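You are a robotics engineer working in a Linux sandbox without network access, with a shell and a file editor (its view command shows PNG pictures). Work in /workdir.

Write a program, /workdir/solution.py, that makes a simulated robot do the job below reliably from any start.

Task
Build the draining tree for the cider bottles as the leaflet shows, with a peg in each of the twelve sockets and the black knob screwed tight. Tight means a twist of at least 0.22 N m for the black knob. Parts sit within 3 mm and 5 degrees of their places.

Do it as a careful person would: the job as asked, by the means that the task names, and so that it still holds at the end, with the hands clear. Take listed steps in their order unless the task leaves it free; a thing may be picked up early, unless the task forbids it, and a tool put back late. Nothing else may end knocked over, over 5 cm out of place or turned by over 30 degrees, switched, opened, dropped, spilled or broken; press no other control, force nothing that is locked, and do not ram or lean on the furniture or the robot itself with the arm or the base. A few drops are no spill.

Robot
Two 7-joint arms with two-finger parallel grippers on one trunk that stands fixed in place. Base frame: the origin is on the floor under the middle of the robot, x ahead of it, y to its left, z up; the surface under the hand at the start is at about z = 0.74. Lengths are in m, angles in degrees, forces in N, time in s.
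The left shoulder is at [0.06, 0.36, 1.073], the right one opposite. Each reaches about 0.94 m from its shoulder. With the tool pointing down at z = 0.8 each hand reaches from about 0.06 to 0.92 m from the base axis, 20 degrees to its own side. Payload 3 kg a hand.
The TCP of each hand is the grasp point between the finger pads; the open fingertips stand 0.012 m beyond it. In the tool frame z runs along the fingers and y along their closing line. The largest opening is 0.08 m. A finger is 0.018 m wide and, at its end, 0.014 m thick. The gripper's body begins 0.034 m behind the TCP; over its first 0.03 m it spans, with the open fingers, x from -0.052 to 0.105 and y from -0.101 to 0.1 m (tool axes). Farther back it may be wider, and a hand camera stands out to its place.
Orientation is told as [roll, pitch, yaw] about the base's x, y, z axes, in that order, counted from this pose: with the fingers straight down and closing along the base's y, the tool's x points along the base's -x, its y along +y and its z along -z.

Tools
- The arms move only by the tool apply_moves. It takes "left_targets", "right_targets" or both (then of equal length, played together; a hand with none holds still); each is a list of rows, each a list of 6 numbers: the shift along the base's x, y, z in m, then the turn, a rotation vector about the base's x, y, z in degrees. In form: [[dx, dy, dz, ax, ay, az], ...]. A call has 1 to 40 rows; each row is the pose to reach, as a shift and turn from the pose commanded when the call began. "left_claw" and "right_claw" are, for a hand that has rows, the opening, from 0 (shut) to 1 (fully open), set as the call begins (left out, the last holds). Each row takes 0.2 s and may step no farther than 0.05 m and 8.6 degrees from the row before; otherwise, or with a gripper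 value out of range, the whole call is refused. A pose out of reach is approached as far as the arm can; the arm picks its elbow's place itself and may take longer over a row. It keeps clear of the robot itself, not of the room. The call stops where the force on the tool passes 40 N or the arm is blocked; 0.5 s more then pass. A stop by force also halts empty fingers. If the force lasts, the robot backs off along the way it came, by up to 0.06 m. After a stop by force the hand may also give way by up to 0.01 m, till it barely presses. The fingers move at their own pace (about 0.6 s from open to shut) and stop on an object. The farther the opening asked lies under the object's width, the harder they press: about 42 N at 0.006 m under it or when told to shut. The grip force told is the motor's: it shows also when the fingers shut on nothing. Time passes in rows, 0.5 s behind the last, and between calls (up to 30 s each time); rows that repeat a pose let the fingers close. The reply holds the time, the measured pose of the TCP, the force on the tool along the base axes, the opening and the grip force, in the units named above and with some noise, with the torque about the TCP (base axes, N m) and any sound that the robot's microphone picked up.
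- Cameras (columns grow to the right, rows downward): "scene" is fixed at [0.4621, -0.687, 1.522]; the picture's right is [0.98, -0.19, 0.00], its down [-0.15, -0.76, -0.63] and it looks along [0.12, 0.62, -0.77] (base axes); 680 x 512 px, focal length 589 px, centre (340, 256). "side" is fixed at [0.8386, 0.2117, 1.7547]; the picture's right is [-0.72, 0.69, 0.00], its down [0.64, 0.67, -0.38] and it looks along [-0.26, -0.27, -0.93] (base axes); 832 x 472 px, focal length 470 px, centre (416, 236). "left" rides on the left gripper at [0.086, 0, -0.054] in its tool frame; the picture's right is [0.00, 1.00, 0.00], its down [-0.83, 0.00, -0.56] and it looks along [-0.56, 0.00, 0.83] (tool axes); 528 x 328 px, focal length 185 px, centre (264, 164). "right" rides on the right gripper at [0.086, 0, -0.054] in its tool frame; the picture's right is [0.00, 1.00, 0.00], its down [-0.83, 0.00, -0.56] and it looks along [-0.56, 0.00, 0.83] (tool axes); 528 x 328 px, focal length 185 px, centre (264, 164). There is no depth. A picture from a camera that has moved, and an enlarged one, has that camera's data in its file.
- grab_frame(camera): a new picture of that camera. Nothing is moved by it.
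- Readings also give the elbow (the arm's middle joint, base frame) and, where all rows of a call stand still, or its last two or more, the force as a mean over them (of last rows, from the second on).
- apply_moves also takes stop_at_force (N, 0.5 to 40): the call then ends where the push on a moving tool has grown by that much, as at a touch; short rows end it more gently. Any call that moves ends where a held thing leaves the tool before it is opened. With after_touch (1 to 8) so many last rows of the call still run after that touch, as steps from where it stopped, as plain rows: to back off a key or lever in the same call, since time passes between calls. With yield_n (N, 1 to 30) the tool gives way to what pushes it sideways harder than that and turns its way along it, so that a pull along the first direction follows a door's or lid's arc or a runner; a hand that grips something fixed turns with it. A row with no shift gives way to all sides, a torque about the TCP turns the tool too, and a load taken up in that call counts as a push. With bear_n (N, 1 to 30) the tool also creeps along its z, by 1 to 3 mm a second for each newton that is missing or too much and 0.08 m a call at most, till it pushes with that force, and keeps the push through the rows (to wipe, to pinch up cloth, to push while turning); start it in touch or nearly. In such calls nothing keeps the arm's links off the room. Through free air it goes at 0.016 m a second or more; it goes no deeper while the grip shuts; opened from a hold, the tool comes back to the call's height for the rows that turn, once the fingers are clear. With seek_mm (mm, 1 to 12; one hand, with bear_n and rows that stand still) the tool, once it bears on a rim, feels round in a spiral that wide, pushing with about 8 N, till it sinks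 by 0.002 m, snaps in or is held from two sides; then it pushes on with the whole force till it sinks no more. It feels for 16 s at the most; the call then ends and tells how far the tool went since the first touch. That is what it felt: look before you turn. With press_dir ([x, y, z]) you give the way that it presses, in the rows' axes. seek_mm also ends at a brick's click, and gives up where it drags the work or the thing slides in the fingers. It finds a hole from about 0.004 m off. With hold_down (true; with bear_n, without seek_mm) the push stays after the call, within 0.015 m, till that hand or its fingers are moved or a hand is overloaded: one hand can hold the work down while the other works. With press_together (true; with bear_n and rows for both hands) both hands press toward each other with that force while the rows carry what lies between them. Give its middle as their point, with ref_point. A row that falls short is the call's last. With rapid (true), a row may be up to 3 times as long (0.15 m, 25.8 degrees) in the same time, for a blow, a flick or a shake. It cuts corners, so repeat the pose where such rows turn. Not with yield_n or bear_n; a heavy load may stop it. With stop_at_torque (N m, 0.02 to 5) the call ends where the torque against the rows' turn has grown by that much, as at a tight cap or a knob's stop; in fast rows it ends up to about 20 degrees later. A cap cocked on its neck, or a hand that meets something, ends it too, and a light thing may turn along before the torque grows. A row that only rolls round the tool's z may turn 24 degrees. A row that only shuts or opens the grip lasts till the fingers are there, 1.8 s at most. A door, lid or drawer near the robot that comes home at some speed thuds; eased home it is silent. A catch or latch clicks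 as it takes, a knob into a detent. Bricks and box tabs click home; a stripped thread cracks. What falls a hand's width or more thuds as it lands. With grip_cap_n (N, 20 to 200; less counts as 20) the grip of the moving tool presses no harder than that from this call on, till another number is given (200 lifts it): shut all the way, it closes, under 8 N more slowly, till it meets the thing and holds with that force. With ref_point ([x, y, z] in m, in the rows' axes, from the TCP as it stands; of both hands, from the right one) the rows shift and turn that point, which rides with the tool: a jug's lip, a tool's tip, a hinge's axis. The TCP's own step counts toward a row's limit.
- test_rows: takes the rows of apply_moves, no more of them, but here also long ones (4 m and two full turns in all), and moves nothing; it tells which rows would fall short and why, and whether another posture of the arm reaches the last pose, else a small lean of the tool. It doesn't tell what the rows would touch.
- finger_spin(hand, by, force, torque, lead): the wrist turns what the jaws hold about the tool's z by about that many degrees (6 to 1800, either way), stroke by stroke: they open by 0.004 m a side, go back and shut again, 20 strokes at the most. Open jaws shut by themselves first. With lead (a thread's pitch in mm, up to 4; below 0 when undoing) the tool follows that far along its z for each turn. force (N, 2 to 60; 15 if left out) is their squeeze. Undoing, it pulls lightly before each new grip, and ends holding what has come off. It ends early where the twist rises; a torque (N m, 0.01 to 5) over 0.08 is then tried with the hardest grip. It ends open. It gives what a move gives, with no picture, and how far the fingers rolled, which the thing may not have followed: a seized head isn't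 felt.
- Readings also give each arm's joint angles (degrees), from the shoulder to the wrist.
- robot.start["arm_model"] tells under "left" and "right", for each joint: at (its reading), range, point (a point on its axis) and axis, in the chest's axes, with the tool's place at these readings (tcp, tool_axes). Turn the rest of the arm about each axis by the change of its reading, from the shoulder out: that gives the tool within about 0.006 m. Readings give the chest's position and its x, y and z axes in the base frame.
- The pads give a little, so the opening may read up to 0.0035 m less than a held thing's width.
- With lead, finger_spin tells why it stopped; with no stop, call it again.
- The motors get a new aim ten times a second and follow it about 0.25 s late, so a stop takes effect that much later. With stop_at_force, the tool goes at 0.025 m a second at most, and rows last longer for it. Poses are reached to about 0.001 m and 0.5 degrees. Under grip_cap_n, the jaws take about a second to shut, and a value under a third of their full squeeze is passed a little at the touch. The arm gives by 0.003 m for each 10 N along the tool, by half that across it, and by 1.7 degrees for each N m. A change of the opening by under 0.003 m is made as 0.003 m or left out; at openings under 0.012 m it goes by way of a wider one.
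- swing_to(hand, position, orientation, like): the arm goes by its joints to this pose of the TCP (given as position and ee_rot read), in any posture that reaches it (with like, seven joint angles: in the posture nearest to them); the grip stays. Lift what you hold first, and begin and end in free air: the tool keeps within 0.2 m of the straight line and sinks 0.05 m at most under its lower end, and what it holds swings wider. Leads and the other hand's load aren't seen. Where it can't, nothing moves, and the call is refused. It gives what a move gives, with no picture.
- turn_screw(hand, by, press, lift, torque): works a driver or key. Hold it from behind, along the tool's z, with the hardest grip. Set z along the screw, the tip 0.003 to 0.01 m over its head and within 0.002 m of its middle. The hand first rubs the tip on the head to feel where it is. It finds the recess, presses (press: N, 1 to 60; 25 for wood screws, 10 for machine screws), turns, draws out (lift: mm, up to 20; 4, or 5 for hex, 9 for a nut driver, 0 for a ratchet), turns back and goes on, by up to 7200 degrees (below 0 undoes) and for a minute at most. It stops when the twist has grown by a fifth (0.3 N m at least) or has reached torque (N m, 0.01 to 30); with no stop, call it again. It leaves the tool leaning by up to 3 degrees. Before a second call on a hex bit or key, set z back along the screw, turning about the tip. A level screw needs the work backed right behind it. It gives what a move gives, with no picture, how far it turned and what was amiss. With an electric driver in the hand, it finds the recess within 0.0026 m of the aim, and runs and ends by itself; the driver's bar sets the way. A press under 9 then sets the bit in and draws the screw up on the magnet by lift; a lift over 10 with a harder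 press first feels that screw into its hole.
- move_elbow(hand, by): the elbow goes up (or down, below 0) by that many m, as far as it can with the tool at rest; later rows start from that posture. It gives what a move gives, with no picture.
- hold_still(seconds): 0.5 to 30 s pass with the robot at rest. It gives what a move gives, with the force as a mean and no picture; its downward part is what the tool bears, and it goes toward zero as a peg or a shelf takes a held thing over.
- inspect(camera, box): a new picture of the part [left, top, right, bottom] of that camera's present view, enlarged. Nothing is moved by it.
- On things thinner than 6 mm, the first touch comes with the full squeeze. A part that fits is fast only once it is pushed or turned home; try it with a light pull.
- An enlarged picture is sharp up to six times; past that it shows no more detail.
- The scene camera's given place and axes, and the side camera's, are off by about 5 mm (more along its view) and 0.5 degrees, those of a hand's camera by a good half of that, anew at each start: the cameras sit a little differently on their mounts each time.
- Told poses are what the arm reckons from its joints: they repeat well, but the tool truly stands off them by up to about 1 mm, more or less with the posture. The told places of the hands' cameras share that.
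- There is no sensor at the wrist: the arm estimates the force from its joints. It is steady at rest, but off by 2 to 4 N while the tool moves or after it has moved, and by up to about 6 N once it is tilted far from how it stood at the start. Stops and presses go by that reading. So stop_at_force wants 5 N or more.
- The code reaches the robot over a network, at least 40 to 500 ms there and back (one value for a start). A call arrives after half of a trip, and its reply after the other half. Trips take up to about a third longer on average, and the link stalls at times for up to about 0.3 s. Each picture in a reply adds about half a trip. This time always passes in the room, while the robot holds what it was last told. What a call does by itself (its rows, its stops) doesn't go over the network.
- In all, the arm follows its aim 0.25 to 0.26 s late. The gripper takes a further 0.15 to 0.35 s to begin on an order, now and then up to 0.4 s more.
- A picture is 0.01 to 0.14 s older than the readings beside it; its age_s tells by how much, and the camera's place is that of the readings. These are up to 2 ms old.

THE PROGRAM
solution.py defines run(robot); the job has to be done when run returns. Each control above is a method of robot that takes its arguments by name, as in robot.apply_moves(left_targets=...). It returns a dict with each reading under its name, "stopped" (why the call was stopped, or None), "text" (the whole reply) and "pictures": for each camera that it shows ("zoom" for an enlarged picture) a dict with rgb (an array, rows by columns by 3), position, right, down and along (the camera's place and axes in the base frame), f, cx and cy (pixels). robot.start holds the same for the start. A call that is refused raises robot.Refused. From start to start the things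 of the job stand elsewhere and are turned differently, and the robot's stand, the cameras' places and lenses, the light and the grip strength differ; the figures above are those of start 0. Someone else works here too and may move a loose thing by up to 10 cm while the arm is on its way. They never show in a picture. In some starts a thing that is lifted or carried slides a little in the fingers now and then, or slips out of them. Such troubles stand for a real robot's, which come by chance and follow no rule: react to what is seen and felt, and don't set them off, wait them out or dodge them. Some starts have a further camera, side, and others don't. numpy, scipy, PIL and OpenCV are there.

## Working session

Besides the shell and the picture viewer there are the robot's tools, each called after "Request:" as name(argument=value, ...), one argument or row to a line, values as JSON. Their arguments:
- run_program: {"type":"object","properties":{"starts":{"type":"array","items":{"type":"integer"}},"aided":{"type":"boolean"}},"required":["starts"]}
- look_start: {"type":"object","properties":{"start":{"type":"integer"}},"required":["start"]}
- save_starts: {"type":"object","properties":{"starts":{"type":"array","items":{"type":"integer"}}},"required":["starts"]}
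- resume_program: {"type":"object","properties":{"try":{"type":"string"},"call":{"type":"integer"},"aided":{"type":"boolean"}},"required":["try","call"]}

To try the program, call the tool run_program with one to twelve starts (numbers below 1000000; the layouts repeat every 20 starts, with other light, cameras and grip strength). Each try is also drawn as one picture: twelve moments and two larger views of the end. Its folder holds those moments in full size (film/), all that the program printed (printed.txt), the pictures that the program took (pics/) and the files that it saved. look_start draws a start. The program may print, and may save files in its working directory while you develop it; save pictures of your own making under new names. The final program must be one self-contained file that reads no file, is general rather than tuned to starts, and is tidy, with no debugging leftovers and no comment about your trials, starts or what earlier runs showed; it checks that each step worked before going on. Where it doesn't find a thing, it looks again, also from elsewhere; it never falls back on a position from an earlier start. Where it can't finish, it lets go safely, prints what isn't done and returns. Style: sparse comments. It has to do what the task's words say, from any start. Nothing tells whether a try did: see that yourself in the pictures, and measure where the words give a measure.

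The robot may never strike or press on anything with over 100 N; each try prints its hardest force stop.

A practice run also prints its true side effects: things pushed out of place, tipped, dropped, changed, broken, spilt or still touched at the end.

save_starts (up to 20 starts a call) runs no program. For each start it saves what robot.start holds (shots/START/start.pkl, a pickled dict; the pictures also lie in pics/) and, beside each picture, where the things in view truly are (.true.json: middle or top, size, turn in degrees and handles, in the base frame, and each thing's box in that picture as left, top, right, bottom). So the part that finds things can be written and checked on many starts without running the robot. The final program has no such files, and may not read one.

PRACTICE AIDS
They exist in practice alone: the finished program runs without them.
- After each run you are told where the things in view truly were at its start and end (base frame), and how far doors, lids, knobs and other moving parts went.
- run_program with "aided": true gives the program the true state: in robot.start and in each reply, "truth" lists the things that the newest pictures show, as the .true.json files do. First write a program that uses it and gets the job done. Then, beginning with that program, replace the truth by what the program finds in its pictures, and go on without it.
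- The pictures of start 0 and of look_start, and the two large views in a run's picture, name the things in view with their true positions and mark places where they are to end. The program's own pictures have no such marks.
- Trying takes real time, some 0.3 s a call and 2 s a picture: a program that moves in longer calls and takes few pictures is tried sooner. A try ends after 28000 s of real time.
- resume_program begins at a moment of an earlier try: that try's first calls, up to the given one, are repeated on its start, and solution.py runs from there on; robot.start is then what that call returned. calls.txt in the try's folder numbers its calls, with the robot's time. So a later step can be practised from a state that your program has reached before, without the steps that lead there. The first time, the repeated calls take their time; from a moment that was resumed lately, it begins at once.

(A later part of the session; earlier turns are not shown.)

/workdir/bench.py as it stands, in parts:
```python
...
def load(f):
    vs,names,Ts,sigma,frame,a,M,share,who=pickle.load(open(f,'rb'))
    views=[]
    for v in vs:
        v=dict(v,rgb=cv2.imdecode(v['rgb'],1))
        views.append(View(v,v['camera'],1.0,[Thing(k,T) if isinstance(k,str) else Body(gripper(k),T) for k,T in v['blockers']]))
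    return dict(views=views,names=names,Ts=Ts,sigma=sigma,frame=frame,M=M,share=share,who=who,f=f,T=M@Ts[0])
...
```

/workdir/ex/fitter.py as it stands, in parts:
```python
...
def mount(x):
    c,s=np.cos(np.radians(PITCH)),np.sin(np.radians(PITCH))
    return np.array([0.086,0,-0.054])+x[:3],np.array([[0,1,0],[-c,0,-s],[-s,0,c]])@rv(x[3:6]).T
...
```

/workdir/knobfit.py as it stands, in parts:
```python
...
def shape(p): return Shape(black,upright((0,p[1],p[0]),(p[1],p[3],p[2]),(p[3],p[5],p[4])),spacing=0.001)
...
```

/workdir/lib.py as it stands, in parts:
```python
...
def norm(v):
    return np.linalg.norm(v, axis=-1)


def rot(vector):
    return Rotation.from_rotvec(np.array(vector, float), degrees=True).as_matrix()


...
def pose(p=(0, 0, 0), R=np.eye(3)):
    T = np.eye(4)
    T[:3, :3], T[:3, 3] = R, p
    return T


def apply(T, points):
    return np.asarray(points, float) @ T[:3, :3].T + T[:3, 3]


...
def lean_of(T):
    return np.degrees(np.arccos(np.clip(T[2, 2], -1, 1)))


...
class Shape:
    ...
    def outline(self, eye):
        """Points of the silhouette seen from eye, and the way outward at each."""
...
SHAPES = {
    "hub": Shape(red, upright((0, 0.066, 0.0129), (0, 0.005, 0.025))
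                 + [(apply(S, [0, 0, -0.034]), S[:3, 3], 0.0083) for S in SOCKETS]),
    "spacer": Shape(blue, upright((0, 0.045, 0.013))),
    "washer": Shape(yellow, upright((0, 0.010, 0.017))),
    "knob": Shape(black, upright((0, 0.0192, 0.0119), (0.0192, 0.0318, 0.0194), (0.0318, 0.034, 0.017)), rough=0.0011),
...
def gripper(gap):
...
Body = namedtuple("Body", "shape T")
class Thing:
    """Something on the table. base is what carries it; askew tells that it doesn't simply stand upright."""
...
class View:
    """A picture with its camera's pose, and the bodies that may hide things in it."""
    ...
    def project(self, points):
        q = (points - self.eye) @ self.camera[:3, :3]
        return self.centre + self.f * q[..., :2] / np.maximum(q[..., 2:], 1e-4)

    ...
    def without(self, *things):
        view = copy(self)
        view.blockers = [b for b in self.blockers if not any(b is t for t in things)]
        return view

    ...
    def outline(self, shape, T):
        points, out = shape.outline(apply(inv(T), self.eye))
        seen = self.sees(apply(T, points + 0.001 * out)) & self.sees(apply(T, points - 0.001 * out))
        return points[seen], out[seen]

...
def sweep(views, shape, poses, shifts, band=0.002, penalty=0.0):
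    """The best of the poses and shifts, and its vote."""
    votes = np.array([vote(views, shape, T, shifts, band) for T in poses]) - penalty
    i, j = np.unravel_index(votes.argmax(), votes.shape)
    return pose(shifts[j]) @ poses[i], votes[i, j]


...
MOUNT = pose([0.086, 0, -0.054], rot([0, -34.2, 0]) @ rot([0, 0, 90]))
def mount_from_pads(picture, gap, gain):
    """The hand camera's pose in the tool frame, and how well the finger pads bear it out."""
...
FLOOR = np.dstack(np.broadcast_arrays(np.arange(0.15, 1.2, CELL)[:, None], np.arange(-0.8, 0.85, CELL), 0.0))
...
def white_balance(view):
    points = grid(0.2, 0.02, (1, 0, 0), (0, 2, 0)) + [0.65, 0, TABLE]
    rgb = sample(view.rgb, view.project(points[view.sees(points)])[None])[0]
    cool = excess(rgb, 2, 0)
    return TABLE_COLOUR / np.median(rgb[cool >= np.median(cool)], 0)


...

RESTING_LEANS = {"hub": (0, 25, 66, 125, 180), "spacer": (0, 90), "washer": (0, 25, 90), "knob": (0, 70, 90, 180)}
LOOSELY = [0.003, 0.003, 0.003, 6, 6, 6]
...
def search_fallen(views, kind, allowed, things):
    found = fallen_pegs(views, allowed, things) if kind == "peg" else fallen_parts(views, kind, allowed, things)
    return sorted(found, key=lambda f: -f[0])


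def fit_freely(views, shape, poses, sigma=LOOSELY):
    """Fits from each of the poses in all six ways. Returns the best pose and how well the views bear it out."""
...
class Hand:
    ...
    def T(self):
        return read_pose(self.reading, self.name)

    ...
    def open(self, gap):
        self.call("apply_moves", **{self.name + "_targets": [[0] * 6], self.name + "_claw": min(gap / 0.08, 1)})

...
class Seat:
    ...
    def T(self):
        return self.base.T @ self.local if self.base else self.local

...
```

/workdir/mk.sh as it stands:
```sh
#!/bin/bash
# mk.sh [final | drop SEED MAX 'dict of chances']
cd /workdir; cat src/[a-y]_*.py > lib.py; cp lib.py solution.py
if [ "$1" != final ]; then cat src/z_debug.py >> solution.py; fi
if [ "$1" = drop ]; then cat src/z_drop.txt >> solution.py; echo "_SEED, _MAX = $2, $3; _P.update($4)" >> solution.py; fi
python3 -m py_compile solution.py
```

View /workdir/v/a.png

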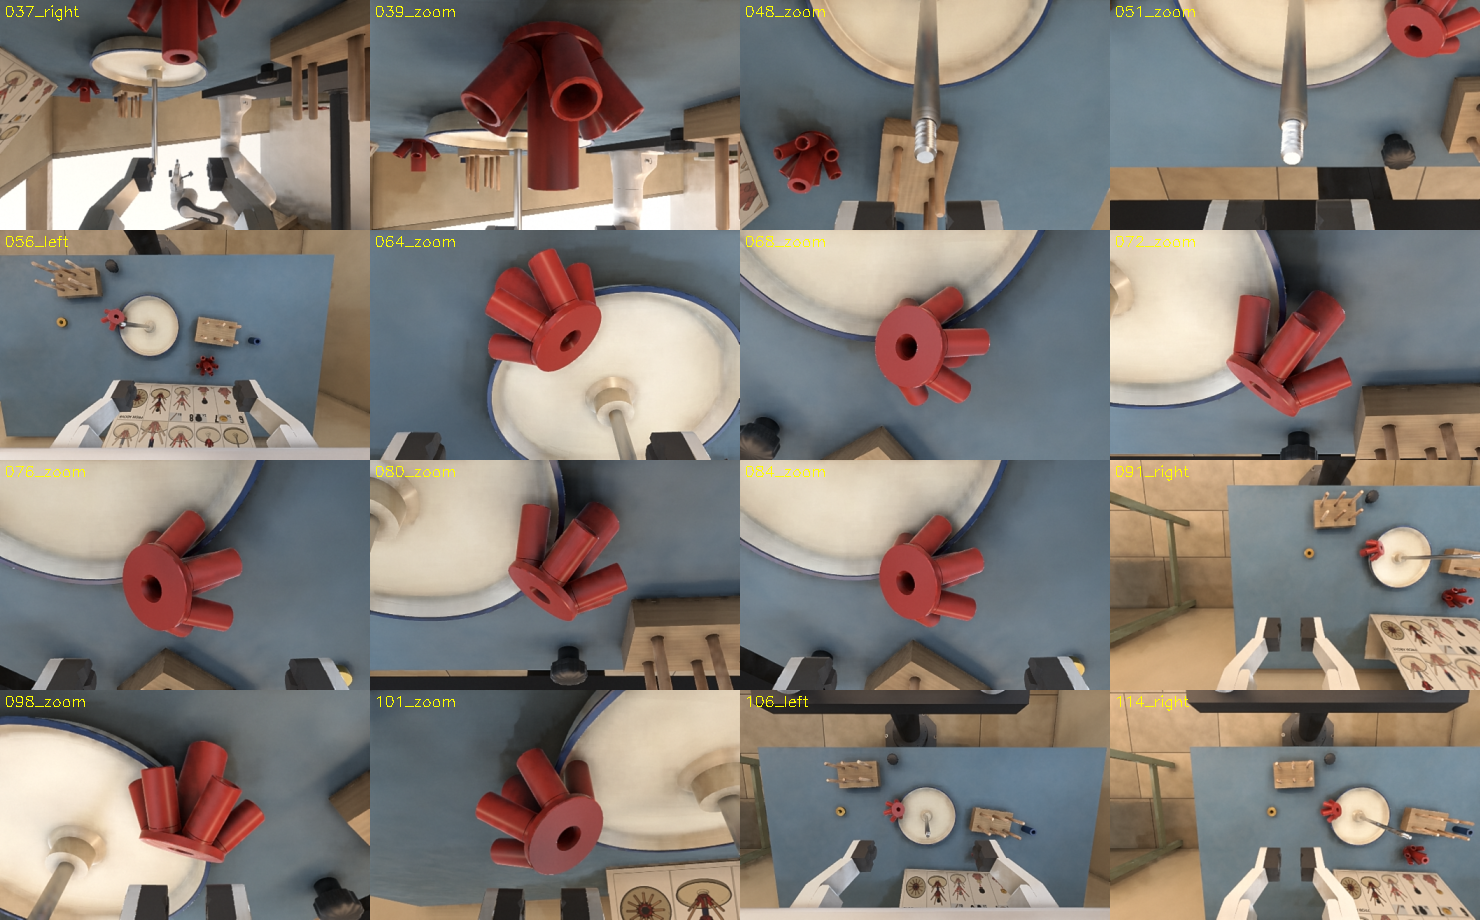

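```bash
cd /workdir && cat src/z_debug.py && cat runs/038_start96/pics/064_zoom.json && cat t30.py && sed -n 1,80p b_fall3.py
```

```text
# ---- debugging layer (not part of the final program)
import time as _time, pickle as _pickle, sys as _sys, traceback as _tb
np.set_printoptions(precision=1, suppress=True, linewidth=200)
_LOG = open('log.txt', 'w', buffering=1); _JOB = [None]; _N = [0]; _T0 = _time.time(); _CALLS = [0]; _FITS = []
def _rd(): return _JOB[0].hands[0].reading
def _log(*a): print(f"[{_rd()['time_s']:.0f}|{_CALLS[0]}]" if _JOB[0] else '', *a, file=_LOG)
def _truth(T, shape):
    tr = _rd().get('truth') or []
    if len(shape.edges) or not tr: return ''
    c = apply(T, [0, 0, 0.033] if len(shape.cylinders) > 8 else shape.middle if shape is not SHAPES['dish'] and shape is not SHAPES['rod'] else [0, 0, 0.116])
    t = min(tr, key=lambda t: norm(c - t['centre']))
    return f" truth{(c - t['centre']) * 1000}" + (f" dyaw {wrap(yaw_of(T) - t['yaw'], 60):.1f}" if 'hub' in t['name'] else '') if norm(c - t['centre']) < 0.02 else ''
def _dump(views, shape, T0, T, share, who, sigma=None, frame=None):
    _N[0] += 1; name = next((n for n, s in SHAPES.items() if s is shape), 'pads' if len(shape.edges) else 'hub+'); D = inv(T0) @ T
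    _log(f"  fit#{_N[0]} {who} {name} share {share:.2f} d{D[:3, 3] * 1000} r{rotvec(D[:3, :3])} at{T[:3, 3] * 1000} L{lean_of(T):.0f}" + _truth(T, shape))
    if not views: return
    _pickle.dump(([dict(rgb=cv2.imencode('.jpg', np.clip(v.rgb, 0, 255).astype(np.uint8), [1, 97])[1], f=v.f, cx=v.centre[0], cy=v.centre[1], camera=v.camera, blockers=[(getattr(b, 'kind', None) or b.shape.boxes[0][0][1] * 2, b.T) for b in v.blockers]) for v in views], name, [T0], sigma, frame, (), T @ inv(T0), share, who), open(f'fit{_N[0]:03d}.pkl', 'wb'))
    ims = []
    for v in views:
        im = np.clip(v.rgb, 0, 255)[:, :, ::-1].astype(np.uint8).copy()
        for u in v.project(apply(T, v.outline(shape, T)[0])): im[int(u[1]), int(u[0])] = (0, 255, 0)
        cv2.putText(im, f"{_N[0]} {who} {share:.2f}", (3, 14), 0, 0.5, (0, 255, 255), 1); ims.append(cv2.resize(im, (528, 328), interpolation=cv2.INTER_AREA))
    cv2.imwrite(f'fit{_N[0]:03d}.jpg', np.hstack(ims))
_fit = fit
def fit(views, parts, sigma, frame, *a, **k):
    M, share = _fit(views, parts, sigma, frame, *a, **k); f = _sys._getframe(1)
    while f.f_code.co_name.startswith('<'): f = f.f_back
    if f.f_code.co_name == 'best': _FITS.append((share, M @ parts[0][1]))
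    elif f.f_code.co_name == 'measure_rod' and len(views) == 2 and f.f_locals['start'].any(): pass
    elif f.f_code.co_name != 'fit_freely': _dump(views, parts[0][0], parts[0][1], M @ parts[0][1], share, f.f_code.co_name, sigma, frame)
    return M, share
_ff = fit_freely
def fit_freely(views, shape, poses, *a):
    T, share = _ff(views, shape, poses, *a); _dump(views, shape, poses[len(poses) // 2 if len(poses) == 7 else 0], T, share, _sys._getframe(1).f_code.co_name); return T, share
_sf = search_fallen
def search_fallen(views, kind, allowed, things):
    t = _time.process_time(); found = _sf(views, kind, allowed, things)
    _log(f"  search {kind} {len(views)} cpu {_time.process_time() - t:.1f}", ' '.join(f"{s:.2f}{(apply(T, SHAPES[kind].middle) * 1000).round().astype(int)}L{lean_of(T):.0f}" for s, T in found[:4]))
    if len(views) == 1 and found: _dump(views, SHAPES[kind], found[0][1], found[0][1], found[0][0], 'panorama')
    return found
_mh = Eyes.measure_hold
def _jmh(self, view, hand):
    H = hand.hold; T0 = hand.held.T; _FITS.clear(); r = _mh(self, view, hand); D = hand.hold @ inv(H)
    share = min(_FITS, key=lambda f: np.abs(f[1] - hand.held.T).max())[0]
    _dump([view.without(hand.held)], hand.held.shape, T0, hand.held.T, share, 'measure_hold', None, hand.T)
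    if norm(D[:3, 3]) > 0.0025 or norm(rotvec(D[:3, :3])) > 1.5: _log(f"SLID {hand.held.kind} {D[:3, 3] * 1000} {rotvec(D[:3, :3])} n{len(_FITS)}", ' '.join(f'{f[0]:.2f}' for f in _FITS[:9]))
    return r
Eyes.measure_hold = _jmh
class _Robot:
    def __init__(self, robot): self._r = robot; self.start = robot.start; self.Refused = robot.Refused
    def __getattr__(self, control):
        def call(**k):
            name = k.get('hand') or k.get('camera') or ('left' if 'left_targets' in k else 'right')
            try: r = getattr(self._r, control)(**k); _CALLS[0] += 1
            except self.Refused as e: _log('  REFUSED', control, str(e)[:300], 'q', np.array(_rd()[name + '_joint angles']), 'to', np.array(k.get('like', 0))); raise
            extra = [l[:110] for l in r['text'].split('\n') if l.startswith(('heard', 'fingers rolled', 'strokes'))]
            if r['stopped'] or extra: _log(f"  {name} {control} {(r['stopped'] or '')[:75]} {extra or ''} p{np.array(r[name + '_position']) * 1000} gap {r[name + '_finger_gap']}")
            if control == 'swing_to' and not r['stopped'] and np.abs(np.array(r[name + '_joint angles']) - k['like']).max() > 20: _log('  posture off', np.array(r[name + '_joint angles']), np.array(k['like']))
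            if k.get(name + '_claw') == 0: _log(f"  grip gap {r[name + '_finger_gap']}")
            return r
        return call
def _wrap(cls, name, show=lambda a, r: ''):
    f = getattr(cls, name)
    def g(self, *a, **k):
        t = _time.process_time()
        try: r = f(self, *a, **k)
        except Trouble as e:
            if not hasattr(e, 'told'): _log(f"{name}: TROUBLE {e}"); e.told = 1
            raise
        s = show(a, r)
        if s is not None: _log(f"{name} {s} cpu {_time.process_time() - t:.1f}")
        return r
    setattr(cls, name, g)
_sn = lambda S: (S[0].base.kind if S[0].base else f'table{S[0].lean}') if S else '-'
def _ps(a, p):
    if not p: return f'NONE to {_sn(a[1])}'
    G = inv(p.way.T) @ p.way.stroke[-1]; part = p.way.part
    return f"{'ASKEW ' * bool(part.askew)}{part.kind} to {_sn(a[1])} {p.hand.name} cost {p.cost:.2f} tilt {180 - lean_of(G):.0f} lean {180 - lean_of(p.way.stroke[-1]):.0f} h {G[2, 3] * 1000:.0f} w {p.grip.width * 1000:.0f} at{part.T[:3, 3] * 1000} q{p.posture.round()}"
_wrap(Job, 'plan', _ps)
_wrap(Job, 'feed', lambda a, r: f"left {(a[0].T - a[1])[:3, 3] @ a[2] * 1000:.1f} F{a[0].reading[a[0].name + '_ft_force']}")
_wrap(Job, 'bring', lambda a, r: f"last {r[2] * 1000:.0f} q{a[0].q.round()} gap {a[0].gap}")
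_wrap(Job, 'pick', lambda a, r: None if r else 'again')
_wrap(Job, 'set_down'); _wrap(Job, 'advance', lambda a, r: None); _wrap(Job, 'install', lambda a, r: None)
_wrap(Job, 'thread', lambda a, r: a[0] + ' ' + ' '.join(f"{yaw_of(t.T):.1f}" + _truth(t.T, t.shape) for t in _JOB[0].scene.stack if t.kind == 'hub'))
_wrap(Eyes, 'find', lambda a, r: a[0].kind)
_wrap(Eyes, 'recover', lambda a, r: f"{a[0].kind} {'LOST' if a[0].lost else 'found'} L{lean_of(a[0].T):.0f} at{a[0].middle * 1000}" + _truth(a[0].T, a[0].shape))
_wrap(Eyes, 'notice_moves', lambda a, r: 'MOVED' if r else None)
_wrap(Eyes, 'survey', lambda a, r: f"{_JOB[0].scene.bounds} " + ' '.join(f"{t.kind}{t.T[:2, 3] * 1000}" for t in _JOB[0].scene.things if t.kind != 'peg'))
_init = Job.__init__
def _jinit(self, robot): _init(self, robot); _JOB[0] = self
Job.__init__ = _jinit
_opt = Job.options
def _jopt(self, parts, goal):
    fallen = [p for p in parts if p.askew]
    if fallen:
        A = self.scene.all; _pickle.dump(dict(all=[(t.kind, t.T, A.index(t.base) if t.base else None, t.askew, t.lost) for t in A], part=A.index(fallen[0]), bounds=self.scene.bounds, q=[h.q for h in self.hands],
            seat=(A.index(goal.base), goal.local, goal.entry, goal.play, goal.period)), open(f'plan{_CALLS[0]}.pkl', 'wb'))
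    return _opt(self, parts, goal)
Job.options = _jopt
_run = run
def run(robot):
    try: _run(_Robot(robot))
    except Exception: _log('CRASH', ' < '.join(f'{f.name}:{f.lineno}' for f in _tb.extract_tb(_sys.exc_info()[2])[::-1] if f.name != 'g'), repr(_sys.exc_info()[1])); print('CRASH')
    finally: _log(f"real {_time.time() - _T0:.0f} cpu {_time.process_time():.0f}")
_route = route
def route(chain, space, start, goal, rest):
    t = _time.process_time(); way = _route(chain, space, start, goal, rest)
    if way is None or _time.process_time() - t > 3: _log(f"  route {None if way is None else len(way)} cpu {_time.process_time() - t:.1f}", space(np.array([start, goal])) * 1000)
    return way
{"position": [0.4869, -0.0353, 0.9337], "right": [-0.7065, 0.7077, -0.0002], "down": [0.5848, 0.5841, 0.5629], "along": [0.3985, 0.3976, -0.8265], "f": 387.8, "cx": 251.4, "cy": 182.9, "age_s": 0.024}from mock import *
def dropper(kind,lean,nth,seed):
    st=dict(done=False); rng=np.random.default_rng(seed)
    def ev(s,h,what):
        p=s.held[h]
        if st['done'] or not p or p.kind!=kind or what!='swing': return
        if sum(t.kind==kind and t.base is not None and (t.base is s.dish or t.base.kind=='hub') for t in s.th)<nth: return
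        st['done']=True; s.held[h]=None; s.gap[h]=0.001
        others=[t for t in s.th if t is not p]; tree=cKDTree(np.vstack([t.points for t in others])); c=s.dish.T[:3,3]
        for _ in range(20000):
            r=rng.uniform(0.03,0.075); a=rng.uniform(0,6.3); p.T=pose(c+[r*np.cos(a),r*np.sin(a),0.0078])@spin(rng.uniform(0,360))@lying(kind,lean,30); P=p.points
            if (P[:,2]-p.shape.balls[:,3]-floor_under(P,others)).min()>-0.0005 and (tree.query(P)[0]-p.shape.balls[:,3]).min()>0.003 and norm((P-c)[P[:,2]<0.772,:2]).min()>0.025: break
        print(f'  mock: {kind} in dish r{r*1000:.0f} a{np.degrees(a):.0f}')
    return ev
for spec in sys.argv[1:]:
    n,kind,lean,nth=spec.split(':'); go(int(n),dropper(kind,float(lean),int(nth),int(n)),'_'+kind); sys.stdout.flush()
    os.system("grep -h 'plan [A-Za-z]* [a-z]* to\\|recover' log.txt | grep 'ASKEW\\|block\\|recover' | cut -c1-130; grep -h 'plan peg to block' log.txt | cut -c1-130")
from b_fall import *
for n,hand in [a.split(':') for a in sys.argv[1:]]:
    views,things,truth,allowed=scene(n,hand,3); v=views[0]
    C=sorted(fallen_pegs([v],allowed,things),key=lambda f:-f[0])[:6]
    im=draw(v.without(*things),[(SHAPES['peg'],T) for s,T in C])
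    for s,T in C: cv2.putText(im,f'{s:.2f}',tuple(v.project(apply(T,[0,0,0.03])).astype(int)),0,.55,(255,255,255),2)
    cv2.imwrite(f'/tmp/f_{n}{hand}.jpg',im)
```

```bash
cd /workdir && cat mock.py && cat src/z_drop.txt
```

```text
import sys,os,pickle,importlib.util,numpy as np
import lib as L
from lib import *
COL=dict(hub=(130,35,30),spacer=(40,55,90),washer=(200,170,70),knob=(45,46,48),peg=(185,150,115),dish=(205,200,182),rod=(130,128,120),block=(145,120,92),leaflet=(180,172,155))
_r=lambda k:0.106*np.array([np.cos(k*np.pi/24),np.sin(k*np.pi/24),0])+[0,0,0.019]
DISHR=Shape(None,upright((0.0,0.0078,0.1))+[(_r(k),_r(k+1),0.003) for k in range(48)]); DISHR=Shape(None,upright((0.0,0.0078,0.1),(0.021,0.022,0.1088)))
class Refused(Exception): pass
class Mock:
    Refused=Refused
    def __init__(s,n,events=None):
        s.start=pickle.load(open(f'/workdir/shots/{n}/start.pkl','rb')); lay=pickle.load(open(f'/workdir/lay/{n}.pkl','rb')); s.near=lay['near']
        s.th=[]; s.t=0; s.rng=np.random.default_rng(n); s.events=events; s.worst=1; s.nspin=0; s.picks=0
        for k,T in lay['things']:
            t=Thing(k,T); s.th.append(t)
            if k=='dish': s.dish=t; s.th.append(Thing('rod',T,t))
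            if k=='block': s.th+=[Thing('peg',T@H,t) for H in HOLES]
        s.ch={h:Chain(s.start,h) for h in HANDS}; s.q={h:np.array(s.start[h+'_joint angles'],float) for h in HANDS}
        s.gap={h:0.08 for h in HANDS}; s.held={h:None for h in HANDS}; s.hold={}
        s.mount={h:pose(MOUNT[:3,3]+s.rng.normal(0,0.002,3),rot(s.rng.normal(0,0.17,3))@MOUNT[:3,:3]) for h in HANDS}
    def T(s,h): return s.ch[h].forward(s.q[h][None])[0][0]
    def reply(s,stopped=None,**k):
        r=dict(stopped=stopped,text='',time_s=s.t,**k)
        for h in HANDS:
            T=s.T(h); r[h+'_position']=T[:3,3].round(4).tolist(); r[h+'_ee_rot']=Rotation.from_matrix(T[:3,:3]@DOWNWARD).as_euler('xyz',degrees=True).round(1).tolist()
            r[h+'_joint angles']=s.q[h].round(1).tolist(); r[h+'_finger_gap']=s.gap[h]; r[h+'_ft_force']=[0,0,0]
        return r
    def setq(s,h,q):
        s.q[h]=q
        if s.held[h]: s.held[h].T=s.T(h)@s.hold[h]
    def watch(s,h,qs,what):
        f=Room([t for t in s.th if t is not s.held[h]],far_edge=s.near+0.72).space(s.ch[h],np.array(qs),s.gap[h]).min()
        if f<-0.0015: print(f'  mock: {h} touches something in {what} at t={s.t:.0f}: {f*1000:.1f}',[(t.kind,(t.middle*1000).round(),(Room([t]).space(s.ch[h],np.array(qs),s.gap[h])*1000).round()[::3]) for t in s.th if t is not s.held[h] and Room([t]).space(s.ch[h],np.array(qs),s.gap[h]).min()<-0.0015])
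    def stack_top(s,p): return TABLE+BOSS_TOP+sum(HEIGHTS[t.kind] for t in s.th if t.kind in HEIGHTS and t.base is s.dish and t is not p)
    def sunk(s,p):
        if p.kind=='peg':
            for hub in [t for t in s.th if t.kind=='hub' and t.base is s.dish]:
                for S in SOCKETS:
                    for e in(0,0.11):
                        x=apply(inv(hub.T@S),apply(p.T,[0,0,e]))
                        if norm(x[:2])<0.007 and -0.04<x[2]<0: return (-x[2]-(0.03 if norm(x[:2])<0.0025 else 0)),hub
        elif norm((p.T-s.dish.T)[:2,3])<0.012:
            z=min(p.T[2,3],apply(p.T,[0,0,HEIGHTS[p.kind]])[2]); off=norm((p.T-s.dish.T)[:2,3])
            return (TABLE+ROD_TOP if off>0.003 else TABLE+SHOULDER if off>0.0015 and p.kind!='knob' else s.stack_top(p)+0.008*(p.kind=='knob'))-z,s.dish
        return TABLE-p.points[:,2].min()-0.0005,None
    def fall(s,p):
        others=[t for t in s.th if t is not p]; B=p.shape.balls; air=(p.points[:,2]-B[:,3]-floor_under(p.points,others)).min()
        if air<0.006:
            if air>-0.003: p.T=rise(-air)@p.T
            return
        tree=cKDTree(np.vstack([t.points for t in others])); c=p.middle; rng=s.rng
        for k in range(5000):
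            lean=rng.choice(dict(hub=[65,126,0],spacer=[90,90,0],washer=[0],knob=[70,180,0],peg=[90])[p.kind]); xy=c[:2]+rng.normal(0,0.04+k*2e-5,2)
            z=floor_under(np.array([[*xy,0]]),others)[0]; p.T=pose([*xy,z])@spin(rng.uniform(0,360))@lying(p.kind,lean,30); P=p.points
            f=floor_under(P,others)
            if np.ptp(f)<0.002 and z<0.75 and (tree.query(P)[0]-B[:,3]).min()>0.004 and s.near+0.05<xy[0]<0.8: print(f'  mock: {p.kind} lies L{lean} at',(p.middle*1000).round()); return
    def apply_moves(s,stop_at_force=None,**k):
        h='left' if 'left_targets' in k else 'right'; rows=np.array(k[h+'_targets'],float); assert len(rows)<=40
        d=np.diff(np.vstack([np.zeros(6),rows]),axis=0); assert norm(d[:,:3]).max()<=0.05
        if h+'_claw' in k:
            g=k[h+'_claw']*0.08; p=s.held[h]
            if p and g>s.gap[h]:
                s.held[h]=None; _,p.base=s.sunk(p)
                if p.base is s.dish: p.T=pose([*s.dish.T[:2,3],s.stack_top(p)])@spin(yaw_of(p.T))
                elif p.base is None: s.fall(p)
            elif not p:
                for t in s.th:
                    if t.kind=='hub' and g<0.052<s.gap[h] and s.gap[h]<0.064:
                        x=apply(inv(s.T(h)),t.points); m=(np.abs(x[:,0])<0.009)&(np.abs(x[:,1])<s.gap[h]/2)&(np.abs(x[:,2]-0.003)<0.009)
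                        if m.any() and np.ptp(x[m,1])>0.04: s.held[h]=t; s.hold[h]=inv(s.T(h))@t.T; t.base=None; g=np.ptp(x[m,1])-0.001; break
                    if t.kind in GRASPS and g<GRASPS[t.kind].width<s.gap[h]:
                        x=apply(inv(s.T(h)),apply(t.T,np.outer(np.linspace(0,HEIGHTS.get(t.kind,0.11),40),UP)))
                        m=(np.abs(x[:,0])<0.009)&(np.abs(x[:,1])<s.gap[h]/2)&(np.abs(x[:,2]-0.003)<0.009)
                        if m.any(): s.held[h]=t; s.hold[h]=pose([0,-x[m,1].mean(),0])@inv(s.T(h))@t.T; t.base=None; g=GRASPS[t.kind].width-0.001; s.picks+=1; break
            else: g=s.gap[h]
            s.gap[h]=g
        T0=s.T(h); qs=[s.q[h]]; prev=np.zeros(6)
        for r in rows:
            for f in np.linspace(0,1,(int(norm((r-prev)[:3])/0.001) if stop_at_force and s.held[h] else 0)+2)[1:]:
                x=prev+(r-prev)*f; q,ok=s.ch[h].solve(pose(T0[:3,3]+x[:3],rot(x[3:])@T0[:3,:3])[None],s.q[h][None],5)
                b=s.sunk(s.held[h])[0] if s.held[h] else 0
                old=s.q[h]; s.setq(h,q[0])
                if s.held[h] and s.sunk(s.held[h])[0]>max(b,0.0005)+1e-4: s.setq(h,old); s.watch(h,qs,'rows'); return s.reply('force')
            if not ok[0]: print('  mock: row out of reach',s.t)
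            prev=r; qs.append(s.q[h]); s.t+=0.2
        s.watch(h,qs,'rows'); s.t+=0.5
        if s.events: s.events(s,h,'rows')
        return s.reply()
    def swing_to(s,hand,position,orientation,like):
        s.watch(hand,joint_line(s.q[hand],np.array(like)),'swing'); s.t+=1+np.abs(s.q[hand]-like).max()/50; s.setq(hand,np.array(like))
        if s.events: s.events(s,hand,'swing')
        return s.reply()
    def finger_spin(s,hand,**k):
        s.nspin+=1; s.t+=60; s.apply_moves(**{hand+'_targets':[[0]*6],hand+'_claw':0.7})
        return s.reply('the twist at the wrist rose to the torque asked for' if s.nspin>2 else None)
    def render(s,h,box):
        z=528/(box[2]-box[0]); P=dict(rgb=np.zeros((328,528,3)),f=185.1*z,cx=(264-box[0])*z,cy=(164-box[1])*z)
        T=s.T(h); v=View(P,T@s.mount[h]); uv=np.stack(np.meshgrid(np.arange(528)+.5,np.arange(328)+.5),-1).reshape(-1,2); R=v.ray(uv)
        g=v.ground(uv,TABLE); dist=norm(g-v.eye); on=(g[:,0]>s.near)&(g[:,0]<s.near+0.72)&(g[:,1]>-0.6)&(g[:,1]<0.7)
        im=np.where(on[:,None],[85.,105,118],[150.,135,110]); y=s.gap[h]/2
        B=[(t.shape,t.T,COL[t.kind]) for t in s.th if t.kind!='dish']+[(DISHR,s.dish.T,COL['dish'])]+[(Shape(None,boxes=mirrored([((-.0087,y,-.00605),(.0087,y+.00817,.009)),((.008,y,-.00605),(.00871,y+.00933,.009))])),T,(50,50,50)),
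           (Shape(None,boxes=mirrored([((-.0086,y+.00817,-.036),(.0086,y+.014,.009))])+[((-.02,-.1,-.11),(.02,.1,-.034))],spacing=0.05),T,(210,210,210))]
        for sh,Tb,c in B:
            e=apply(inv(Tb),v.eye); r=R@Tb[:3,:3]; i=np.flatnonzero(norm(np.cross(r,sh.middle-e))<sh.radius)
            if len(i):
                d=sh.hits(e,r[i]); m=(d<dist[i])&(d>0)
                if sh is DISHR:
                    inner=norm((e+r[i]*np.where(m,d,0)[:,None])[:,:2])<0.1; d=np.where(m&inner,(0.0078-e[2])/r[i][:,2],d); m=(d<dist[i])&(d>0)
                dist[i[m]]=d[m]; im[i[m]]=c
        P['rgb']=np.clip(cv2.GaussianBlur(im.reshape(328,528,3),(0,0),0.8)+s.rng.normal(0,2,(328,528,3)),0,255).astype(np.uint8); return P
    def grab_frame(s,camera): return s.reply(pictures={camera:s.render(camera,[0,0,528,328])})
    def inspect(s,camera,box): return s.reply(pictures={'zoom':s.render(camera,box)})
    def verdict(s):
        on=[t for t in s.th if t.base is s.dish and t.kind!='rod']; on.sort(key=lambda t:t.T[2,3]); hubs=[t for t in on if t.kind=='hub']
        return ' '.join(t.kind for t in on)+f" pegs {[sum(t.base is h for t in s.th) for h in hubs]} stagger {wrap(yaw_of(hubs[-1].T)-yaw_of(hubs[0].T)-30,60) if hubs else 0:.1f} t={s.t:.0f}"
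def go(n,events=None,tag=''):
    d=f'/workdir/mk/{n}{tag}'; os.system(f'rm -rf {d}'); os.makedirs(d); os.chdir(d)
    sp=importlib.util.spec_from_file_location('sol','/workdir/solution.py'); m=importlib.util.module_from_spec(sp); sp.loader.exec_module(m)
    r=Mock(n,events); m.run(r); print(n,tag,r.verdict(),open('log.txt').read().split('\n')[-2]); os.system("grep -h 'CRASH\\|TROUBLE' log.txt | cut -c1-220 | head -5")
if __name__=='__main__':
    for n in sys.argv[1:]: go(int(n))


# ---- injected drops (practice only)
_DROP = dict(armed=None, count=0, carry=None, rng=None)
_P = dict(hub=0.4, spacer=0.5, washer=0.4, knob=0.6, peg=0.2)
_swing = Hand.swing
def _dswing(self, goal):
    D = _DROP
    if D['rng'] is None: D['rng'] = np.random.default_rng(int(abs(self.robot.start['left_position'][0] * 1e4) + self.lens['rgb'].sum()) + _SEED)
    part, rng = self.held, D['rng']
    if part and not hasattr(part, 'rolled'):
        part.rolled = 1; D['armed'] = part if rng.random() < _P[part.kind] and D['count'] < _MAX else None
    line = joint_line(self.q, goal); P = self.chain.forward(line)[0]
    if part and D['armed'] is part and (norm((P[-1] - P[0])[:3, 3]) > 0.12 or rng.random() < 0.4):
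        D['armed'] = None; D['count'] += 1
        k = int(rng.uniform(0.1, 0.97) * len(line))
        if k > 1: _swing(self, line[k])
        rest = self.chain.forward(np.linspace(line[k], goal, 200))[0]; T = self.T; rows = []; last = T
        for Q in rest:
            if norm((Q - last)[:3, 3]) > 0.04 or norm(rotvec(Q[:3, :3] @ last[:3, :3].T)) > 7 or Q is rest[-1]:
                rows.append([*(Q[:3, 3] - T[:3, 3]).tolist(), *rotvec(Q[:3, :3] @ T[:3, :3].T).tolist()]); last = Q
        self.robot.apply_moves(**{self.name + '_targets': rows[:4] or [[0] * 6], self.name + '_claw': (min(self.gap + 0.03, 0.08)) / 0.08})
        _log(f"DROP {part.kind} at {T[:3, 3] * 1000} lean {lean_of(T @ self.hold):.0f}")
        self.call('apply_moves', **{self.name + '_targets': [[0] * 6], self.name + '_claw': 0.001})
    return _swing(self, goal)
Hand.swing = _dswing
_AT = dict(kind=None, nth=0, done=False)
_bring = Job.bring
def _dbring(self, hand, seats):
    r = _bring(self, hand, seats); part, S = hand.held, self.scene
    if _AT['kind'] is None:
        rng = np.random.default_rng(int(abs(hand.robot.start['left_position'][0] * 1e4) + hand.lens['rgb'].sum()) + _SEED)
        _AT['kind'], _AT['nth'] = _OVER[rng.integers(len(_OVER))]; _AT['rng'] = rng
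    if not _AT['done'] and part.kind == _AT['kind'] and seats[0].base and sum(t.kind == part.kind for t in S.carried(S.dish)) >= _AT['nth']:
        _AT['done'] = True; a = _AT['rng'].uniform(0, 6.3)
        if part.kind != 'peg': hand.move(pose([0.04 * np.cos(a), 0.04 * np.sin(a), 0]) @ hand.T)
        else: hand.move(pose(np.cross(UP, r[0].T[:3, 2]) * 0.035 * np.sign(a - 3)) @ hand.T)
        hand.robot.apply_moves(**{hand.name + '_targets': [[0] * 6] * 4, hand.name + '_claw': min(hand.gap + 0.03, 0.08) / 0.08})
        _log(f"DROP {part.kind} over the dish at {hand.T[:3, 3] * 1000}")
        hand.call('apply_moves', **{hand.name + '_targets': [[0] * 6], hand.name + '_claw': 0.001})
    return r
Job.bring = _dbring
_OVER = [('', 0)]
```

```bash
cd /workdir && cat > t31.py <<'EOF'
import json,sys,time,glob
from lib import *
import lib
from PIL import Image
np.set_printoptions(precision=1,suppress=True,linewidth=200)
D='runs/038_start96/pics/'
def pic(n):
    f=glob.glob(D+f'{n:03d}_*.png')[0]; j=json.load(open(f[:-3]+'json')); j['rgb']=np.array(Image.open(f).convert('RGB'))
    j['cam']=pose(j['position'],Rotation.from_matrix(np.array([j['right'],j['down'],j['along']]).T).as_matrix()); return j
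print([f[-14:] for f in sorted(glob.glob(D+'*.png'))[:14]])
EOF
python3 t31.py; cat runs/038_start96/pics/000_left.json 2>/dev/null; ls runs/038_start96/pics | head -30
```

```text
['s/000_left.png', '/000_right.png', '/000_scene.png', 's/000_side.png', 's/006_left.png', 's/008_zoom.png', '/009_right.png', 's/012_zoom.png', 's/013_left.png', '/014_right.png', 's/015_zoom.png', 's/016_zoom.png', 's/018_zoom.png', 's/019_zoom.png']
{"position": [0.3791, 0.2284, 1.0744], "right": [0.0003, 1.0, -0.0006], "down": [0.8265, 0.0001, 0.563], "along": [0.563, -0.0006, -0.8265], "f": 185.1, "cx": 264.0, "cy": 164.0, "age_s": 0.029}000_left.json
000_left.png
000_right.json
000_right.png
000_scene.json
000_scene.png
000_side.json
000_side.png
006_left.json
006_left.png
008_zoom.json
008_zoom.png
009_right.json
009_right.png
012_zoom.json
012_zoom.png
013_left.json
013_left.png
014_right.json
014_right.png
015_zoom.json
015_zoom.png
016_zoom.json
016_zoom.png
018_zoom.json
018_zoom.png
019_zoom.json
019_zoom.png
021_zoom.json
021_zoom.png
```

```bash
cd /workdir && cat >> t31.py <<'EOF'
gain={};mount={}
for h,a,b in(('left',6,8),('right',9,12)):
    p=pic(a); gain[h]=white_balance(View(p,p['cam'])); mount[h],s=mount_from_pads(pic(b),0.08,gain[h]); print(h,s,(inv(MOUNT)@mount[h])[:3,3]*1000)
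dish=Thing('dish',pose([0.568,0.127,0.74])); rod=Thing('rod',dish.T,dish); things=[dish,rod,Thing('boss',dish.T,dish)]
def view(n,h):
    p=pic(n); T=p['cam']@inv(MOUNT); return View(p,T@mount[h],gain[h],[Body(gripper(0.08 if h=='left' else 0.041),T)]+things)
PAIRS=[(64,68,'left'),(72,76,'left'),(80,84,'left'),(98,101,'right')]
def draw(v,shape,T):
    im=np.clip(v.rgb,0,255)[:,:,::-1].astype(np.uint8).copy()
    for u in v.project(apply(T,v.outline(shape,T)[0])): im[int(u[1]),int(u[0])]=(0,255,0)
    return im
if __name__=='__main__':
    near=norm(FLOOR[...,:2]-[0.545,0.011])<0.04; ims=[]
    for a,b,h in PAIRS:
        V=[view(a,h),view(b,h)]; t=time.time(); F=search_fallen(V,'hub',near,things)
        print(' '.join(f"{s:.2f}{(apply(T,SHAPES['hub'].middle)*1000).round().astype(int)}L{lean_of(T):.0f}" for s,T in F[:5]),f'{time.time()-t:.1f}')
        V=[v.without(dish) for v in V]; T,s=fit_freely(V,SHAPES['hub'],[T for _,T in F[:5]]); print(f'{s:.2f}',apply(T,[0,0,0.033])*1000,lean_of(T),f'{time.time()-t:.1f}')
        ims.append(np.vstack([draw(v,SHAPES['hub'],T) for v in V]))
    cv2.imwrite('v/a.png',cv2.resize(np.hstack(ims),None,fx=0.75,fy=0.75,interpolation=cv2.INTER_AREA))
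EOF
OMP_NUM_THREADS=1 python3 t31.py; sed -i 's/"hub": (0, 25, 66, 125, 180)/"hub": (0, 25, 66, 125, 150, 180)/' lib.py; OMP_NUM_THREADS=1 python3 t31.py
```

```text
['s/000_left.png', '/000_right.png', '/000_scene.png', 's/000_side.png', 's/006_left.png', 's/008_zoom.png', '/009_right.png', 's/012_zoom.png', 's/013_left.png', '/014_right.png', 's/015_zoom.png', 's/016_zoom.png', 's/018_zoom.png', 's/019_zoom.png']
left 1.0 [ 0.3  1.6 -2.8]
right 0.9930555555555556 [ 3.1 -2.3  2.3]
0.51[544  13 770]L125 0.48[544  13 776]L66 0.47[545  19 770]L125 0.47[538  19 780]L25 0.41[541  16 773]L180 5.7
0.26 [544.7  13.3 777.9] 66.31692078861747 6.0
0.58[542  13 770]L125 0.53[539  10 770]L125 0.46[539  16 776]L66 0.45[539  16 776]L66 0.41[536  10 773]L0 3.9
0.34 [540.6  12.5 769.8] 128.32691257841364 4.3
0.62[543  13 770]L125 0.61[543  13 770]L125 0.43[540  13 776]L66 0.43[540  13 776]L66 0.41[543  13 773]L180 3.8
0.27 [542.5  13.1 771. ] 124.20805282871122 4.1
0.47[555   9 770]L125 0.46[552  10 770]L125 0.46[552  12 770]L125 0.46[543  16 776]L66 0.43[543  13 773]L180 3.5
0.32 [554.1  11.2 769.6] 129.02921742030654 3.9
['s/000_left.png', '/000_right.png', '/000_scene.png', 's/000_side.png', 's/006_left.png', 's/008_zoom.png', '/009_right.png', 's/012_zoom.png', 's/013_left.png', '/014_right.png', 's/015_zoom.png', 's/016_zoom.png', 's/018_zoom.png', 's/019_zoom.png']
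left 1.0 [ 0.3  1.6 -2.8]
right 0.9930555555555556 [ 3.1 -2.3  2.3]
0.59[541  13 775]L150 0.51[545  19 775]L150 0.51[544  13 770]L125 0.48[544  13 776]L66 0.47[545  19 770]L125 6.5
0.34 [542.5  13.8 773.7] 150.84393938531773 6.9
0.58[542  13 770]L125 0.54[539  19 775]L150 0.53[539  10 770]L125 0.51[539  19 775]L150 0.46[539  16 776]L66 4.9
0.38 [539.1  18.8 776.7] 146.64898344400376 5.2
0.62[543  13 770]L125 0.61[543  13 770]L125 0.53[540  19 775]L150 0.50[537  19 775]L150 0.43[540  13 776]L66 4.8
0.36 [538.9  18.2 775. ] 149.74711819684887 5.1
0.47[555   9 770]L125 0.46[552  10 770]L125 0.46[552  12 770]L125 0.46[543  16 776]L66 0.43[537  13 775]L150 4.4
0.32 [554.1  11.2 769.6] 129.02921742030654 4.7
```

View /workdir/v/a.png

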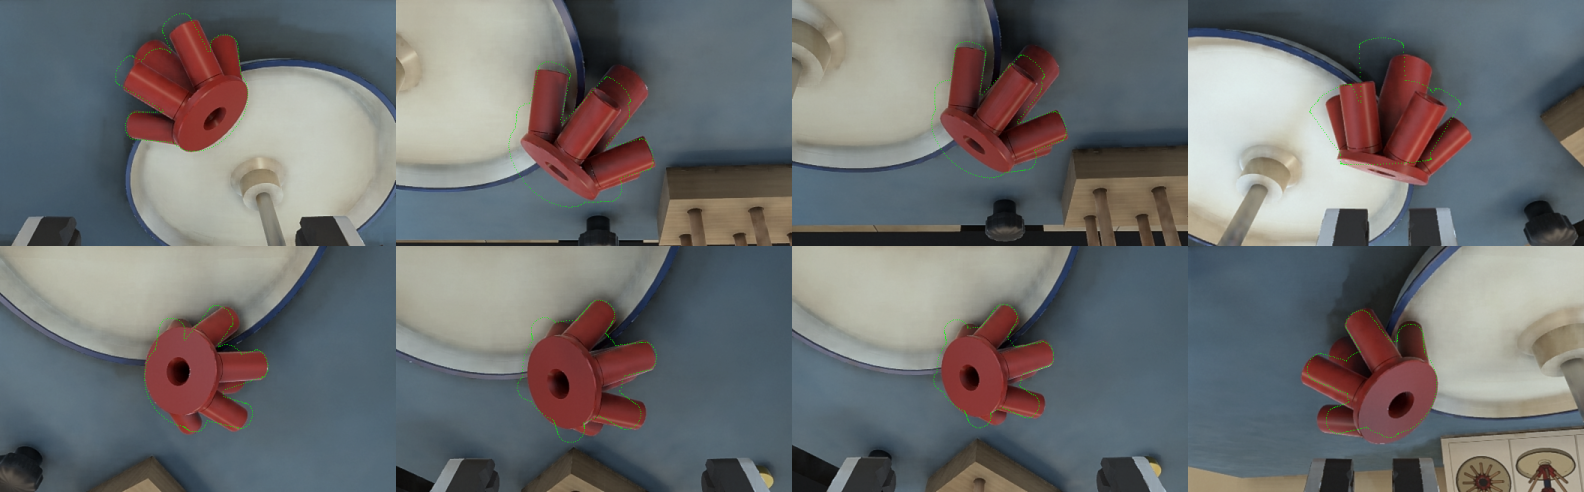

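```bash
cd /workdir && ./mk.sh && cat > t32.py <<'EOF'
from t31 import *
def climb(views, shape, T, plan=((20,0.004),(20,0.004),(12,0.003),(12,0.003),(6,0.002),(6,0.002))):
    cube=np.array(list(np.ndindex(3,3,3)))-1
    for angle, step in plan:
        turns=[pose(shape.middle,rot(angle*e))@pose(-shape.middle) for e in cube if np.abs(e).sum()<2]
        T,score=sweep(views,shape,T@np.array(turns),step*(np.array(list(np.ndindex(5,5,5)))-2),step)
    return T,score
if __name__=='__main__':
    near=norm(FLOOR[...,:2]-[0.545,0.011])<0.04; ims=[]; S=SHAPES['hub']
    for a,b,h in PAIRS:
        V=[view(a,h),view(b,h)]; t=time.time(); F=search_fallen(V,'hub',near,things)
        V=[v.without(dish) for v in V]; t=time.time(); F=[climb(V,S,T)[::-1] for _,T in F[:5]]
        print(' '.join(f"{s:.2f}{(apply(T,SHAPES['hub'].middle)*1000).round().astype(int)}L{lean_of(T):.0f}" for s,T in F[:5]),f'{time.time()-t:.1f}')
        T,s=fit_freely(V,S,[T for _,T in F[:5]]); print(f'{s:.2f}',apply(T,[0,0,0.033])*1000,lean_of(T),f'{time.time()-t:.1f}')
        ims.append(np.vstack([draw(v,SHAPES['hub'],T) for v in V]))
    cv2.imwrite('v/a.png',cv2.resize(np.hstack(ims),None,fx=0.75,fy=0.75,interpolation=cv2.INTER_AREA))
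EOF
OMP_NUM_THREADS=1 python3 t32.py
```

```text
['s/000_left.png', '/000_right.png', '/000_scene.png', 's/000_side.png', 's/006_left.png', 's/008_zoom.png', '/009_right.png', 's/012_zoom.png', 's/013_left.png', '/014_right.png', 's/015_zoom.png', 's/016_zoom.png', 's/018_zoom.png', 's/019_zoom.png']
left 1.0 [ 0.3  1.6 -2.8]
right 0.9930555555555556 [ 3.1 -2.3  2.3]
0.85[544  13 772]L139 0.48[544  14 775]L48 0.60[541  11 774]L129 0.44[541  16 778]L42 0.91[542  12 772]L139 2.7
0.90 [542.6  12.9 773.1] 139.23639508169558 3.1
0.80[541  13 771]L140 0.80[541  13 771]L140 0.40[539  16 778]L72 0.40[539  16 778]L72 0.40[535  13 777]L16 2.7
0.87 [542.   12.5 772.3] 139.64420404711208 3.0
0.82[541  13 771]L140 0.82[541  13 771]L140 0.39[532  11 766]L61 0.39[532  11 766]L61 0.88[542  13 772]L139 2.7
0.86 [542.3  12.4 772.7] 139.6623421390969 3.0
0.67[546   9 774]L133 0.68[544  10 772]L133 0.68[544  10 772]L133 0.38[541  14 778]L58 0.42[542  13 770]L170 2.7
0.85 [543.8  10.5 773.7] 139.57082342098343 3.1
```

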